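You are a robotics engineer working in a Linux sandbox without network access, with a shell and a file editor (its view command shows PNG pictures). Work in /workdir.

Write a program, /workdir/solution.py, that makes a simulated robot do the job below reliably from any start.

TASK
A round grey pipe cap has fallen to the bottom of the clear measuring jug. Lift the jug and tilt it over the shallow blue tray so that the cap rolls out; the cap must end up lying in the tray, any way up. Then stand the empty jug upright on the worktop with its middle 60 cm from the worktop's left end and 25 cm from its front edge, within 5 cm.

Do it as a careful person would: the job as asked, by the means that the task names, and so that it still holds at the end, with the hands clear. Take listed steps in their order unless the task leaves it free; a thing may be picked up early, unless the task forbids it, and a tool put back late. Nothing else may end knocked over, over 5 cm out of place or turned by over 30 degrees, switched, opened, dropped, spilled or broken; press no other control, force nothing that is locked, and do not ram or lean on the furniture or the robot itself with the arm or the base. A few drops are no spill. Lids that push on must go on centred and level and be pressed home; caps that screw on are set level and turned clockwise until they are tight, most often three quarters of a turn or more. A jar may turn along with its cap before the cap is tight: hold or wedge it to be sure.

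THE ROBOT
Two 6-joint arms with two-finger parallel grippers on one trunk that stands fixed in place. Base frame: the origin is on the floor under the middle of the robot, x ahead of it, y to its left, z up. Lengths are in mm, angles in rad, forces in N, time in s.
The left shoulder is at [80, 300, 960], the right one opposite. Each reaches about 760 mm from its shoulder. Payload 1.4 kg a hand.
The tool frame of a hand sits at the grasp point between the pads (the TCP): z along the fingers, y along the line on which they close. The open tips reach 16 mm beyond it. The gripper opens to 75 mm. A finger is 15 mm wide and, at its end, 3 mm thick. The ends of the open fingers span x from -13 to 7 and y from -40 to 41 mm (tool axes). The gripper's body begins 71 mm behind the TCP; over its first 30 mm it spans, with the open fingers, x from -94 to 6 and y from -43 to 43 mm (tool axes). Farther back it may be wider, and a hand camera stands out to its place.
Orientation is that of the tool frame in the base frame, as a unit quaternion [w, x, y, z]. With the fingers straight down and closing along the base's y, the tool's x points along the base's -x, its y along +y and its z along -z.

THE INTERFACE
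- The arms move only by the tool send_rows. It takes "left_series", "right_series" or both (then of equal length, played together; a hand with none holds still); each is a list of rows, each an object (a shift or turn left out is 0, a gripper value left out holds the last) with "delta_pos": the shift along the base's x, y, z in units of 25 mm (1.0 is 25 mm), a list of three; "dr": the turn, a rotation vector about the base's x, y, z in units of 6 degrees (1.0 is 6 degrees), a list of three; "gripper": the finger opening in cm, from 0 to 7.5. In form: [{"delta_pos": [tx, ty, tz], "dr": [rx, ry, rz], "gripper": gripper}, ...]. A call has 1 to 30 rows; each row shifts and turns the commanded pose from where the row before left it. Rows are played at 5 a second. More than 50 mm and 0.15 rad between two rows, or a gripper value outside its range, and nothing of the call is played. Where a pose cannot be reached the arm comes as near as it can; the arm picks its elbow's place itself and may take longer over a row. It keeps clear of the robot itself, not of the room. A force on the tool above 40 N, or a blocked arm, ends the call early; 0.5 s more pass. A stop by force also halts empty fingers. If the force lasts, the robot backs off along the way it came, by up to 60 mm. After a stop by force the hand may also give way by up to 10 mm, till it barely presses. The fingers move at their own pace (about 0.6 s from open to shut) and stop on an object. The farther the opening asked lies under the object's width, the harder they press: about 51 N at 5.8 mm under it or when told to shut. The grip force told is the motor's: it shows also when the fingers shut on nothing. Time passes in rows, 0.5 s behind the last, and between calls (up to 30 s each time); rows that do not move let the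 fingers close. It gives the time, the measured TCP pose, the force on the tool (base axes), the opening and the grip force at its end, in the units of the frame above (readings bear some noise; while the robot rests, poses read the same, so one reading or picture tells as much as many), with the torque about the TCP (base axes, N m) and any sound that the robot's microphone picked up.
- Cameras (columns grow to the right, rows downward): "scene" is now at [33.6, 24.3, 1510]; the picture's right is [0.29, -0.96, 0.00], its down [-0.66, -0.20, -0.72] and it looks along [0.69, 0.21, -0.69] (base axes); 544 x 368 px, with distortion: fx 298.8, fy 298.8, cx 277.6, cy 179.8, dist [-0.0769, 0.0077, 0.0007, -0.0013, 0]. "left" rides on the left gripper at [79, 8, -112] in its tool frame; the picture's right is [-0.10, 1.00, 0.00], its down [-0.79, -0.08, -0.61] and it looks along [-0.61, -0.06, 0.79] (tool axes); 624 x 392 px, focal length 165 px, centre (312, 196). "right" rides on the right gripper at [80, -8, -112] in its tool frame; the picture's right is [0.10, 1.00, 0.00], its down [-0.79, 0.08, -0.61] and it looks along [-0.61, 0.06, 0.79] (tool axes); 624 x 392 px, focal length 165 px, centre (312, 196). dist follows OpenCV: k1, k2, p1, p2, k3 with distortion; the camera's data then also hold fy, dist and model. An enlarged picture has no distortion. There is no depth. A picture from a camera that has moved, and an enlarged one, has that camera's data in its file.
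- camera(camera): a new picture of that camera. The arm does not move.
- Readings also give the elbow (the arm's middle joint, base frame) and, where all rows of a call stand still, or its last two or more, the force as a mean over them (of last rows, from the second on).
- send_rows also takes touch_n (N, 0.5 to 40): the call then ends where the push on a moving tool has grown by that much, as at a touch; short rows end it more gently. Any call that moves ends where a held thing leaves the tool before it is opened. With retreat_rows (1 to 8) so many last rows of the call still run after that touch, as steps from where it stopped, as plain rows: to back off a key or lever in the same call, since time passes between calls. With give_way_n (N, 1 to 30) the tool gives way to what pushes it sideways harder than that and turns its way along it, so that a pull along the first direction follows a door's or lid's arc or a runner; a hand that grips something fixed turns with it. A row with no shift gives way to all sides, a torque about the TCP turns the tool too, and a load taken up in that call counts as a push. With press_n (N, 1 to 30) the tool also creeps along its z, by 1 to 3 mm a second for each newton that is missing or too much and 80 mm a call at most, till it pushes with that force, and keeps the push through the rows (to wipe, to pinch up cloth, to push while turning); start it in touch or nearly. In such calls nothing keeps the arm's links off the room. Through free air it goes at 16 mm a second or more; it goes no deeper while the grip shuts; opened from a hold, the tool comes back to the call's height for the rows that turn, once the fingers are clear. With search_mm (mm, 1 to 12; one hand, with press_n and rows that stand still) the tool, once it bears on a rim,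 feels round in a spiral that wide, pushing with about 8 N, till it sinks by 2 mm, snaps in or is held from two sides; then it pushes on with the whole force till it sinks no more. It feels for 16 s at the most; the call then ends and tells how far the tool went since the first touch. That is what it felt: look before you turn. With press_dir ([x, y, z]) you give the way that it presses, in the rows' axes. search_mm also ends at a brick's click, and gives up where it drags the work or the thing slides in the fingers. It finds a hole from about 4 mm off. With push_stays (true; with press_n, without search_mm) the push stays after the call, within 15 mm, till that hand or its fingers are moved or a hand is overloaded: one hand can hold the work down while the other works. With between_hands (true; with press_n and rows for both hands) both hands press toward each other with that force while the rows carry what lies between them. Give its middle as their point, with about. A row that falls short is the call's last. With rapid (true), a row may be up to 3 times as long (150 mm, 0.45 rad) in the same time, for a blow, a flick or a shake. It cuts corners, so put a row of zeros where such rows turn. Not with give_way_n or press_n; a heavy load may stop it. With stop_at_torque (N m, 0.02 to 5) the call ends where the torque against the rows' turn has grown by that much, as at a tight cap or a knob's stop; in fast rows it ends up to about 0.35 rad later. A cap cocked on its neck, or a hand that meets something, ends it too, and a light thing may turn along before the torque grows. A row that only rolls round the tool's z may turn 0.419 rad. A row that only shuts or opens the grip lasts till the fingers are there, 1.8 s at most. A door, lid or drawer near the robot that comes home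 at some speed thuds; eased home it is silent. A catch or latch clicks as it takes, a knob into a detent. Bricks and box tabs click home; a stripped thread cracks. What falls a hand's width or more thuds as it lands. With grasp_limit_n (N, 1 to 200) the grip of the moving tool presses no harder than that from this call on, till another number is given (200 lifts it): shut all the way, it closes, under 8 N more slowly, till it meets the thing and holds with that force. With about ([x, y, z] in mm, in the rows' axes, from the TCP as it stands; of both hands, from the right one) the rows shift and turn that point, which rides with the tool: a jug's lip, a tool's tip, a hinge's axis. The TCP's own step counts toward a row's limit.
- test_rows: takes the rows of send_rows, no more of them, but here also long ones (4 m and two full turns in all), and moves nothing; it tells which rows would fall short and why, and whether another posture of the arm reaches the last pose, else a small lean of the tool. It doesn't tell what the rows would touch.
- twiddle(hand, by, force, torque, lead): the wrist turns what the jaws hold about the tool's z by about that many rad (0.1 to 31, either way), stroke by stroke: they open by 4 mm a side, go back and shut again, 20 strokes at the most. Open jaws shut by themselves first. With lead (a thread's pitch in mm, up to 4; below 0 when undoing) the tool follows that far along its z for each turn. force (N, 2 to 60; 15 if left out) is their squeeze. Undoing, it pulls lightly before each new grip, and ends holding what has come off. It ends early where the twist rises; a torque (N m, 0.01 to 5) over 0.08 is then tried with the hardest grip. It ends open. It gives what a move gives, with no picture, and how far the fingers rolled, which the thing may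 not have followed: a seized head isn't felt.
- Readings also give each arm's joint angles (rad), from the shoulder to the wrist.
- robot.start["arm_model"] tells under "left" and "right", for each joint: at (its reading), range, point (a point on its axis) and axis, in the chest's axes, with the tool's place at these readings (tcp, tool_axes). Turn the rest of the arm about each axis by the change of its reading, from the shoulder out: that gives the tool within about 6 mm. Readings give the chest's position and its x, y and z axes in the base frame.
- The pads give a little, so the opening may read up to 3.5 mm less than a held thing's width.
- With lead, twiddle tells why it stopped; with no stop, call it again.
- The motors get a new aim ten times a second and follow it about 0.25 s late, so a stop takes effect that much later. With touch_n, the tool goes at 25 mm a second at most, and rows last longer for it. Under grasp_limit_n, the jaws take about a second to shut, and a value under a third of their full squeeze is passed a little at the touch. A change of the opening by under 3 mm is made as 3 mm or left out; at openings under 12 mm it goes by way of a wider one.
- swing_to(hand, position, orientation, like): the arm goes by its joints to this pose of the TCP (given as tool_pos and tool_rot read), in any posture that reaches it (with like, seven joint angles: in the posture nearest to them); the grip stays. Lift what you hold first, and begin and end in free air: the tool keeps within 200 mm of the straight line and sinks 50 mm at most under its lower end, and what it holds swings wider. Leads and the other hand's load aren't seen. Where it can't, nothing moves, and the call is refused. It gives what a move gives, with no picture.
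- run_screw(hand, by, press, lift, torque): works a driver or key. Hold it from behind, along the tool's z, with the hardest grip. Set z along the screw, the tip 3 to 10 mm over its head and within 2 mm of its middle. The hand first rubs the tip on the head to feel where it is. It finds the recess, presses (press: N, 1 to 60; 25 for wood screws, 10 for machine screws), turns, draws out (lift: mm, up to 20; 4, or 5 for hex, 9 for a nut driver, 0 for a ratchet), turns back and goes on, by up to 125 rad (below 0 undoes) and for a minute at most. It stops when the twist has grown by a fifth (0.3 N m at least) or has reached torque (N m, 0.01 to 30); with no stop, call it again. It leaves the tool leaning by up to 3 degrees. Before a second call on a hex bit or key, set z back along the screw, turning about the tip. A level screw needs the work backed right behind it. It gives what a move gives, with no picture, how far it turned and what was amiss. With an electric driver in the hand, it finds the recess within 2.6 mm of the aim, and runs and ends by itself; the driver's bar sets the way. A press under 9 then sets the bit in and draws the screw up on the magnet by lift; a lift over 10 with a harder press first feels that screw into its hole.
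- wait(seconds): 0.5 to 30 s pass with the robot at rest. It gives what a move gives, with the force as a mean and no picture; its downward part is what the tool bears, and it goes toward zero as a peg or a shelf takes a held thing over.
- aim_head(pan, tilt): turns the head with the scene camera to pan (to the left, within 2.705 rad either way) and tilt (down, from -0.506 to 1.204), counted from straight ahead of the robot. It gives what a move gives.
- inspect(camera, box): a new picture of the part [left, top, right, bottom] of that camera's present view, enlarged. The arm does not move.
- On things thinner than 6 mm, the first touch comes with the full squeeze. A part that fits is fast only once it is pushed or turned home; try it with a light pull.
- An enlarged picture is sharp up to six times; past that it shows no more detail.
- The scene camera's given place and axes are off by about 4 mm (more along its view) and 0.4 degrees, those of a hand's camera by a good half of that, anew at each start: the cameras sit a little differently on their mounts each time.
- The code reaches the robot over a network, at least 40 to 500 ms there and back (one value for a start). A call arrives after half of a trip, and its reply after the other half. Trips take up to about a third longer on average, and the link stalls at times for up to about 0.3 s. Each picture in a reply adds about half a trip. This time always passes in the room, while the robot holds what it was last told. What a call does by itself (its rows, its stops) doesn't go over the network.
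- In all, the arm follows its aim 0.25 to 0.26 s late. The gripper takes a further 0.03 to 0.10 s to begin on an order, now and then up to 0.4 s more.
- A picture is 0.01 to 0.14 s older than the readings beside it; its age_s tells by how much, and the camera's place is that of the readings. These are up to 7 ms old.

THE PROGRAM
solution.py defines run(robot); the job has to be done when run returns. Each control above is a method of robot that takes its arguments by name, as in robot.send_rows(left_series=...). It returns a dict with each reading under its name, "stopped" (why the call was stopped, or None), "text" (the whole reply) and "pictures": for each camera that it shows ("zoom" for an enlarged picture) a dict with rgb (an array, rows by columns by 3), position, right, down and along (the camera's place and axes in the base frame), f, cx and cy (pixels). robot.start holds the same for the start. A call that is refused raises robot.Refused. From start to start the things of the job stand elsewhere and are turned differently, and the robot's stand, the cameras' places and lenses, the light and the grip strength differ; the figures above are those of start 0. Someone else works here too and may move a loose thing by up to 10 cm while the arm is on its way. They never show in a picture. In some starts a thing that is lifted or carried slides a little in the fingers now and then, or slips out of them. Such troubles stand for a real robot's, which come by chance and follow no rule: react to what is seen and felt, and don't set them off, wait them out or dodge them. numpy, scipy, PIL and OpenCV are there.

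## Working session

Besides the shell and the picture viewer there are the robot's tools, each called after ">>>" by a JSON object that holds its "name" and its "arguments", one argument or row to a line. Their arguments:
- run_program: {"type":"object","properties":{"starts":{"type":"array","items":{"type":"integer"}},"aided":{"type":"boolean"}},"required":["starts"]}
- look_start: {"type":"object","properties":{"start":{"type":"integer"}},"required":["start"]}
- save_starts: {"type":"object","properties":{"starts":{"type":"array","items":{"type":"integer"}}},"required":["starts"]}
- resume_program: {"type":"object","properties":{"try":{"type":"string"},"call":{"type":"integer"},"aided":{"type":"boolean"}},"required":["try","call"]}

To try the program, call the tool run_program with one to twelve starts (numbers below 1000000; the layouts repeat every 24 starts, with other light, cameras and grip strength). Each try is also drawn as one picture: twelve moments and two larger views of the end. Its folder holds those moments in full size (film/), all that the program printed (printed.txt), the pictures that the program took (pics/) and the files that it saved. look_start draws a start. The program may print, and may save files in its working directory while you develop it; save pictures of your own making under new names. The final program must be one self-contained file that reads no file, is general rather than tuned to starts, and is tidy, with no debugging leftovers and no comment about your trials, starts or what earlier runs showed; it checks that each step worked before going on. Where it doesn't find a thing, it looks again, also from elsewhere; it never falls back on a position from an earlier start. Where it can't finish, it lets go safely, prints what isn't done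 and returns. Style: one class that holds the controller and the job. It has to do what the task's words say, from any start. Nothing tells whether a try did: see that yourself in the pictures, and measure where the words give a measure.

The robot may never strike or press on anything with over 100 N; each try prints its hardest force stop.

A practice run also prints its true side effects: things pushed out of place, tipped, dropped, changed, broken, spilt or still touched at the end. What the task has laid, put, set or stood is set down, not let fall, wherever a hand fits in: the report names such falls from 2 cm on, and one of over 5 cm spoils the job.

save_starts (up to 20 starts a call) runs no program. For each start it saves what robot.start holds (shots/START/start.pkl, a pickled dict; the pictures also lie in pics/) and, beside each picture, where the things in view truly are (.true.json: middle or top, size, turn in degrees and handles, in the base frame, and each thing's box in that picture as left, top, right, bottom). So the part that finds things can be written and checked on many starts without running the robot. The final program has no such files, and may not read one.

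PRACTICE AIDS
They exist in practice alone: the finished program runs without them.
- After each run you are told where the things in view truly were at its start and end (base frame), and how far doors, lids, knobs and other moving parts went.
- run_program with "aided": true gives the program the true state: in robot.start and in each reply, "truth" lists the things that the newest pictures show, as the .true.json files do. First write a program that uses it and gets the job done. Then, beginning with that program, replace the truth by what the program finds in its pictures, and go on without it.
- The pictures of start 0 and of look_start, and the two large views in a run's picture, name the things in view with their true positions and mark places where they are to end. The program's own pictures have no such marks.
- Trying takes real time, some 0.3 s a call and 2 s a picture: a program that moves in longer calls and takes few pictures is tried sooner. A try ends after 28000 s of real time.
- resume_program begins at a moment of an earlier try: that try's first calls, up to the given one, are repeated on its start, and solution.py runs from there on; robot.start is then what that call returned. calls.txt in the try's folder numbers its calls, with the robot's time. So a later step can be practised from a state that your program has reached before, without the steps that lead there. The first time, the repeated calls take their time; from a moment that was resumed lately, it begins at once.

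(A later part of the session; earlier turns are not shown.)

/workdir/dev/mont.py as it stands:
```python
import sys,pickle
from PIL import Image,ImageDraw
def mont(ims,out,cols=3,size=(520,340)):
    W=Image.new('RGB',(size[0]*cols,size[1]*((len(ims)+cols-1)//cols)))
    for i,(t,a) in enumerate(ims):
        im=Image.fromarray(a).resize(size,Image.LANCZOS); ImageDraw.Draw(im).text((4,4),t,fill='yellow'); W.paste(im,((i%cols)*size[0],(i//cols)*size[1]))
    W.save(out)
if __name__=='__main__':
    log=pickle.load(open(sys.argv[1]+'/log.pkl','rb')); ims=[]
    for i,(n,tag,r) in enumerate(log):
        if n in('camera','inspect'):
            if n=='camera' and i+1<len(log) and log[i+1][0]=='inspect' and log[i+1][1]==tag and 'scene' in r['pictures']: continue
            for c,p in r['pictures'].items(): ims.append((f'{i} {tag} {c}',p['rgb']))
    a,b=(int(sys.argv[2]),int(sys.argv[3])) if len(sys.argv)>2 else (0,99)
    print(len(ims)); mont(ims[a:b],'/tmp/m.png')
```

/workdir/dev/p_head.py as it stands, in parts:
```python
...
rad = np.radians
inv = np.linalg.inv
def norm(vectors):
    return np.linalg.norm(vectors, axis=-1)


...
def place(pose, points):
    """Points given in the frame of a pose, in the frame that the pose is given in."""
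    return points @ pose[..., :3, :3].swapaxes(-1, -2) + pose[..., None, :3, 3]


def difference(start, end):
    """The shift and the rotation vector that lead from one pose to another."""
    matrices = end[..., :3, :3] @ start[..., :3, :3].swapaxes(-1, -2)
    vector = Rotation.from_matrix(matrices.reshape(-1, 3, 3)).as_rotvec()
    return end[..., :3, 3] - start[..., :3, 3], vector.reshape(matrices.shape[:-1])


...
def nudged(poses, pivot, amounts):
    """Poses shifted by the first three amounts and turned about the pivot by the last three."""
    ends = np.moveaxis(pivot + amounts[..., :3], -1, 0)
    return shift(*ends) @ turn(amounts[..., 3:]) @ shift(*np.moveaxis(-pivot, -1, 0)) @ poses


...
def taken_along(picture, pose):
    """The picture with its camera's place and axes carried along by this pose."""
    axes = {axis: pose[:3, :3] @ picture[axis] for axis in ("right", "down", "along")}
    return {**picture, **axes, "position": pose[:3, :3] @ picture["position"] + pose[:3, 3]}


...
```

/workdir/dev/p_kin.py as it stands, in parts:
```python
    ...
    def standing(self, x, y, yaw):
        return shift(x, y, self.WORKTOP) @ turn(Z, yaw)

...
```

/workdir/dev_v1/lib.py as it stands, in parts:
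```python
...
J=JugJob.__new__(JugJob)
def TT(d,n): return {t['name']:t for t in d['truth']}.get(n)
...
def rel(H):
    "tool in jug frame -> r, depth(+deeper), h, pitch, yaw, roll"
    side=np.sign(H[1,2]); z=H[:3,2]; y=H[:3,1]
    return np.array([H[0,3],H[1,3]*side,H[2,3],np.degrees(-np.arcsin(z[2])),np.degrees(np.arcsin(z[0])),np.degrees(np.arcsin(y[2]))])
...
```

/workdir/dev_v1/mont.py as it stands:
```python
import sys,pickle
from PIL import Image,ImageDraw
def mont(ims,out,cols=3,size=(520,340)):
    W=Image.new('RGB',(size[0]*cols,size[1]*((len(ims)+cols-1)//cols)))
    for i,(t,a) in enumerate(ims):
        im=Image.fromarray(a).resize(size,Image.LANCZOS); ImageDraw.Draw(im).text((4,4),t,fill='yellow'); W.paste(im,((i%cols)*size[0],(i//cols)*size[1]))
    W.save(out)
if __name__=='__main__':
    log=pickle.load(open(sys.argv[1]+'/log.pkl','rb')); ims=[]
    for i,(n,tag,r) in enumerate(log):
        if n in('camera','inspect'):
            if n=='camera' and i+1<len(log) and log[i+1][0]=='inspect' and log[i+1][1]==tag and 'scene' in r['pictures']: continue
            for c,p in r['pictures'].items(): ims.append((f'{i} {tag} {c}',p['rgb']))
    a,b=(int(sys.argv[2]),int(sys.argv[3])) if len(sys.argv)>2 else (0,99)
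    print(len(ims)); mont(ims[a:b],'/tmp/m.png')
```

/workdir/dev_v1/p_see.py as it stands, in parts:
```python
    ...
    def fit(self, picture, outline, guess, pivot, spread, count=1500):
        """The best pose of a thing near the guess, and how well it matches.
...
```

View /tmp/m.png

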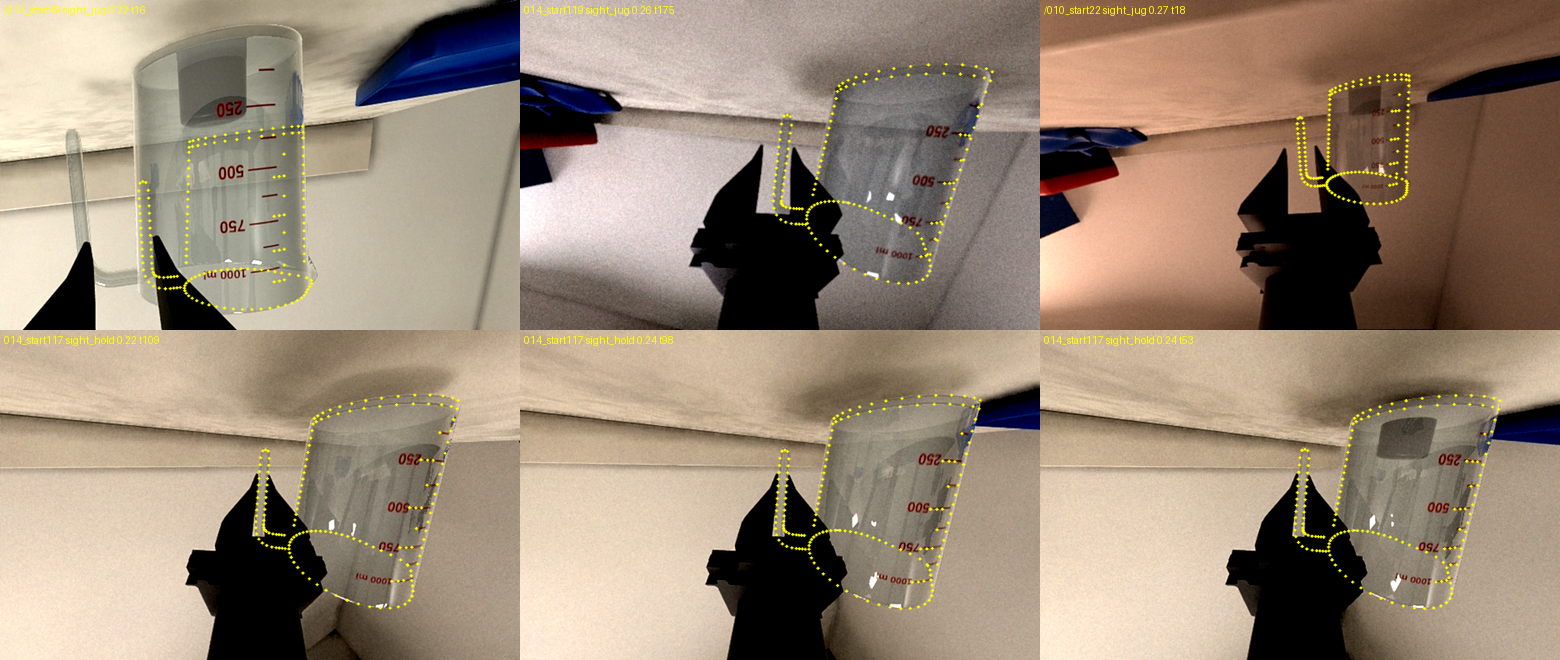

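```bash
cd /workdir; cat > /tmp/h3.py <<'EOF'
exec(open('/workdir/dev/lib.py').read())
A=[]
for run in sorted(glob.glob('/workdir/runs/01[34]*')):
    D=pickle.load(open(run+'/data.pkl','rb'))
    for d in D:
        if 'fit' in d and d['tag']=='sight_hold': A.append((d['score'],run[-12:],d))
A.sort(key=lambda a:a[0])
for s,run,d in A[:14]+A[40:200:20]:
    p=taken_along(d['pic'],inv(d['tools'][d['cam']]))
    j,s2=J.fit(p,J.jug_outline,d['fit'],np.zeros(3),np.array([5,3,5,.04,.06,.04]),3000)
    j3,s3=J.fit(p,J.jug_outline,d['fit'],np.zeros(3),np.array([6,4,6,.05,.06,.05]),600)
    print(run,'%.0f %.3f'%(d['time'],s),rel(inv(d['fit'])),'%.3f'%s2,rel(inv(j)),'%.3f'%s3)
EOF
time python /tmp/h3.py
```

```text
014_start117 109 0.216 [ 97.4 -15.1  69.1  23.4   6.4   2.7] 0.214 [ 97.4 -15.9  69.1  23.4   6.7   2.7] 0.213
014_start117 98 0.235 [ 97.1 -13.2  68.5  22.6   5.6   3.1] 0.235 [ 96.8 -14.4  68.8  22.5   6.4   2.9] 0.236
014_start117 53 0.237 [97.5 -7.6 68.8 22.8  2.7  2.7] 0.226 [97.7 -8.6 68.8 23.   3.1  2.7] 0.237
013_start111 31 0.241 [97.9 -1.6 70.9 23.5  0.5  2. ] 0.225 [97.9 -0.9 71.  23.5  0.2  2. ] 0.239
014_start115 34 0.241 [93.  -7.3 63.1 23.1 -1.6  3.7] 0.241 [91.8 -3.9 68.3 22.6 -1.3  2.3] 0.241
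014_start109 30 0.244 [97.5  3.3 71.2 22.  -0.3  1. ] 0.239 [98.6  2.4 65.7 21.4 -0.9  2.5] 0.259
014_start113 100 0.245 [ 96.5 -10.8  70.4  21.4   4.8   3. ] 0.250 [ 96.2 -11.3  70.3  21.2   5.3   3. ] 0.253
014_start113 45 0.247 [97.4 -2.  70.5 20.7 -0.2  3.1] 0.250 [97.3 -2.2 70.9 21.1 -0.   2.8] 0.251
014_start122 41 0.247 [97.3  2.2 71.2 23.1 -0.8  1.5] 0.244 [97.4  2.7 71.  23.2 -1.1  1.6] 0.246
014_start115 42 0.248 [93.  -8.9 64.4 23.6 -0.8  2.9] 0.284 [92.4 -5.8 69.1 22.9 -0.5  2.1] 0.278
014_start119 33 0.251 [93.1  1.  71.  24.  -1.1  1.9] 0.230 [92.9  0.6 70.7 23.6 -0.6  1.8] 0.238
013_start101 28 0.253 [95.8  5.  71.8 21.9 -1.7  1.5] 0.248 [95.8  5.1 71.8 21.9 -1.8  1.6] 0.248
014_start109 34 0.254 [97.3  3.6 71.1 22.4 -1.   1.8] 0.259 [97.3  3.8 71.1 22.4 -1.2  1.8] 0.275
014_start113 38 0.255 [97.  -2.1 71.9 22.2  0.7  2. ] 0.264 [97.1 -2.4 71.8 22.2  0.8  2.1] 0.264
013_start107 75 0.266 [96.8  1.8 72.2 23.7 -1.9  1.9] 0.268 [96.7  2.1 72.2 23.7 -2.   1.8] 0.267
014_start114 35 0.276 [96.1 -5.9 64.5 23.2  2.1  2.5] 0.269 [96.2 -5.7 65.3 23.2  2.1  2.2] 0.281
013_start103 32 0.283 [95.4  1.2 70.7 22.8 -0.9  1.7] 0.281 [95.4  1.2 70.7 22.8 -0.9  1.7] 0.277
013_start111 44 0.290 [98.4 -1.2 71.1 23.9  0.2  1.8] 0.289 [98.4 -1.  71.2 23.9  0.1  1.8] 0.289
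013_start102 37 0.295 [94.9  1.9 72.4 22.1 -0.8  1.5] 0.295 [94.9  1.8 72.4 22.1 -0.8  1.5] 0.297
014_start121 29 0.300 [93.9  3.8 70.3 23.2 -2.4  1.7] 0.300 [93.9  3.9 70.3 23.2 -2.4  1.7] 0.299
013_start110 86 0.305 [95.3  3.  69.4 23.4 -2.5  1.9] 0.304 [95.3  3.1 69.5 23.4 -2.6  1.9] 0.301
013_start101 91 0.313 [96.5 -3.7 94.3 20.1  1.3  2. ] 0.311 [96.5 -3.3 94.5 20.2  1.1  1.9] 0.311
real	0m12.446s
user	0m11.840s
sys	0m0.481s
```

```bash
cd /workdir; grep " hold " runs/014_start117/log.txt | cut -c1-140; cat > /tmp/h4.py <<'EOF'
exec(open('/workdir/dev/lib.py').read())
for run in ('014_start117','014_start113','014_start115','013_start101','011_start30','011_start31','012_start51'):
    D=pickle.load(open('/workdir/runs/'+run+'/data.pkl','rb')); hold=None; o=[]
    for d in D:
        if d['tag']=='sight_jug': hold=None
        if d['tag']=='sight_hold':
            first=hold is None
            if first: hold=pinch=d['hold']
            p=taken_along(d['pic'],inv(d['tools'][d['cam']]))
            slide=np.concatenate(difference(np.eye(4),inv(hold)@pinch))*[1,0,1,0,1,0]
            g=nudged(inv(pinch),np.zeros(3),slide)
            j,s=max((J.fit(p,J.jug_outline,g,np.zeros(3),np.array(sp),n) for sp,n in (([6,3,6,.025,.06,.025],600),([16,3,16,.025,.22,.025],3000))),key=lambda f:f[1])
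            hold=inv(j)
            if first: pinch=hold
            t=TT(d,'measuring jug'); e=place(d['tools'][d['cam']]@j,np.array([[15,0,72.5]]))[0]-t['centre']
            o.append('%.2f/%.2f %s e%s'%(s,d['score'],rel(hold).round().astype(int).tolist(),e.round().astype(int).tolist()))
    print(run); print('   '+'\n   '.join(o[:1]+o[-4:]))
EOF
python /tmp/h4.py
```

```text
36 hold 0.27 [98.1 -2.6 69.5 23.3  0.6  1.4]  w 9.3 tilt 1 lip 145 err [8. 2. 1.] | J 530,-40,979/-90/1 C 531,-26,927/-90/1 T 489,242,916/11
41 hold 0.29 [97.6 -4.1 69.4 23.3  1.2  1.9]  w 9.3 tilt 1 lip 167 err [8. 2. 2.] | J 531,-42,1000/-89/2 C 529,-28,947/-89/2 T 489,242,916/1
41 hold 0.27 [97.8 -5.3 68.7 23.3  1.4  2.4]  w 9.3 tilt 2 lip 166 err [8. 2. 1.] | J 531,-42,1000/-89/2 C 529,-28,947/-89/2 T 489,242,916/1
53 hold 0.24 [97.5 -7.6 68.8 22.8  2.7  2.7]  w 9.3 tilt 1 lip 163 err [2. 6. 6.] | J 609,73,992/-58/2 C 603,86,940/-58/2 T 489,242,916/115/
63 hold 0.27 [97.7 -7.9 67.7 23.8  2.7  2.3]  w 9.3 tilt 85 lip 40 err [ 4. -2. -1.] | J 582,158,1026/-55/85 C 615,124,979/44/90 T 489,242,9
70 hold 0.26 [97.2 -7.2 67.9 23.8  2.3  2.7]  w 9.3 tilt 97 lip 15 err [ 4. -2.  1.] | J 572,172,1014/152/97 C 611,133,978/127/102 T 489,242
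84 hold 0.26 [97.  -9.1 67.6 23.7  3.3  2.7]  w 9.3 tilt 115 lip 6 err [ 5. -2.  2.] | J 551,200,1020/143/116 C 452,276,931/-97/90 T 489,242
98 hold 0.24 [ 97.1 -13.2  68.5  22.6   5.6   3.1]  w 9.3 tilt 1 lip 173 err [5. 4. 5.] | J 607,76,1002/-63/1 C 452,276,931/-97/90 T 489,242
109 hold 0.22 [ 97.4 -15.1  69.1  23.4   6.4   2.7]  w 9.3 tilt 1 lip 167 err [4. 8. 1.] | J 630,-201,999/-63/3 C 452,276,931/-97/90 T 489,2
014_start117
   0.28/0.27 [98, -2, 70, 23, 0, 1] e[8, 2, 1]
   0.30/0.26 [98, -5, 68, 24, 1, 3] e[4, -2, 0]
   0.26/0.26 [97, -4, 68, 24, 1, 2] e[5, -3, 2]
   0.24/0.24 [98, -3, 70, 23, 1, 2] e[4, 3, 4]
   0.23/0.22 [99, -4, 69, 24, 1, 2] e[3, 7, 1]
014_start113
   0.26/0.26 [97, 1, 73, 23, -1, 1] e[7, 1, 0]
   0.31/0.30 [96, -1, 74, 23, 0, 1] e[6, 4, 3]
   0.32/0.33 [97, 0, 74, 22, 0, 1] e[12, 3, 3]
   0.25/0.26 [97, -1, 72, 22, -1, 3] e[8, 4, 2]
   0.27/0.25 [97, 1, 72, 21, -1, 2] e[7, 5, 1]
014_start115
   0.31/0.30 [92, -6, 68, 23, 0, 2] e[19, 2, 0]
   0.35/0.34 [92, -7, 70, 23, 0, 2] e[18, 4, -7]
   0.34/0.34 [92, -7, 70, 23, 0, 2] e[19, 4, -8]
   0.28/0.30 [92, -7, 68, 20, 1, 3] e[17, 4, 0]
   0.31/0.30 [92, -4, 70, 20, 0, 2] e[11, -8, 2]
013_start101
   0.26/0.25 [96, 3, 70, 22, -1, 2] e[-12, 4, 1]
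   0.36/0.36 [97, -1, 85, 22, 0, 2] e[-14, 3, 7]
   0.32/0.35 [96, 1, 86, 22, -1, 2] e[-18, 2, 4]
   0.28/0.29 [97, 0, 88, 21, 0, 2] e[-10, 3, -2]
   0.30/0.31 [97, -1, 94, 20, 0, 2] e[-10, -2, -5]
011_start30
   0.32/0.32 [94, 4, 70, 24, -2, 1] e[4, 1, 0]
   0.30/0.32 [93, 7, 72, 19, -1, 2] e[4, 2, 0]
   0.33/0.32 [94, 5, 76, 19, -2, 2] e[6, -1, -1]
   0.28/0.28 [94, 6, 76, 19, -2, 2] e[6, -4, -3]
   0.29/0.22 [92, 14, 75, 7, -1, 2] e[4, -4, 2]
011_start31
   0.28/0.28 [96, 3, 70, 23, 1, 1] e[1, 1, 0]
   0.31/0.32 [96, 6, 74, 18, 0, 1] e[1, 2, -3]
   0.30/0.30 [97, 5, 73, 18, 1, 2] e[2, -2, -6]
   0.27/0.19 [96, 10, 73, 6, 2, 2] e[2, -1, 5]
   0.26/0.21 [96, 9, 74, 8, 1, 2] e[3, -3, 4]
012_start51
   0.30/0.31 [96, 2, 69, 23, -2, 1] e[-12, -5, 0]
   0.28/0.33 [96, -2, 91, 24, -1, 2] e[-11, 4, -3]
   0.33/0.35 [96, -3, 92, 25, -1, 2] e[-13, 4, -4]
   0.29/0.33 [97, -5, 96, 20, -1, 2] e[-11, -5, 0]
   0.38/0.38 [96, -7, 96, 20, -1, 2] e[-6, -3, 5]
```

```bash
cd /workdir; cat > /tmp/lip.py <<'EOF'
exec(open('/workdir/dev/lib.py').read())
R=[]
for run in sorted(sum([glob.glob('/workdir/runs/'+a) for a in sys.argv[1:]],[])):
    D=pickle.load(open(run+'/data.pkl','rb')); E=[k for k,d in enumerate(D) if d['tag']=='sight_hold' and 'empty_out' in d['stack']]
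    if not E: continue
    k=E[-1]; d=D[k]; jug=d['tools'][d['cam']]@inv(d['hold']); err=place(jug,np.array([[15,0,72.5]]))[0]-TT(d,'measuring jug')['centre']
    t=TT(d,'blue parts tray'); T=J.standing(*t['centre'][:2],rad(t['yaw'])); lip=place(jug,J.LIP)[0]-err
    loc=place(inv(T),lip[None])[0]; room=(J.TRAY_HALF-np.abs(loc[:2])).min()
    S=[i for i in range(k) if D[i]['tag']=='survey'][-1]; G=[i for i in range(S,k) if D[i]['tag']=='sight_hold'][0]
    first=[i for i in range(S,k) if D[i]['tag']=='sight_jug'][0]
    off=(D[G]['jug']-D[first]['jug'])[:2,3]           # arm frame minus head frame, at the pick
    rel_=(err[:2]-(d['tray'][:2,3]-t['centre'][:2]))   # the same at the tray
    R.append([room,loc[2],*rel_,*(rel_-off),d['cam']=='left'])
R=np.array(R); print(len(R),'room',np.percentile(R[:,0],[0,5,25,50,100]),'lip z',np.percentile(R[:,1],[0,5,50,95,100]))
for h in (0,1):
    r=R[R[:,6]==h]; print(h,len(r),'now mean',r[:,2:4].mean(0),'sd',r[:,2:4].std(0),'max',norm(r[:,2:4]).max().round(),'| aligned mean',r[:,4:6].mean(0),'sd',r[:,4:6].std(0),'max',norm(r[:,4:6]).max().round())
EOF
python /tmp/lip.py '009*' '01[0134]*'
```

```text
47 room [25.5 29.1 35.4 40.1 59.5] lip z [ 1.2  3.1  8.8 17.6 19. ]
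0 18 now mean [ 1.3 -2.2] sd [9.1 5.8] max 27.0 | aligned mean [-3.8 -1.3] sd [6.5 5.2] max 16.0
1 29 now mean [ 1.1 -0.9] sd [7.6 4.9] max 21.0 | aligned mean [-3.4 -1.2] sd [4.9 4.5] max 14.0
```

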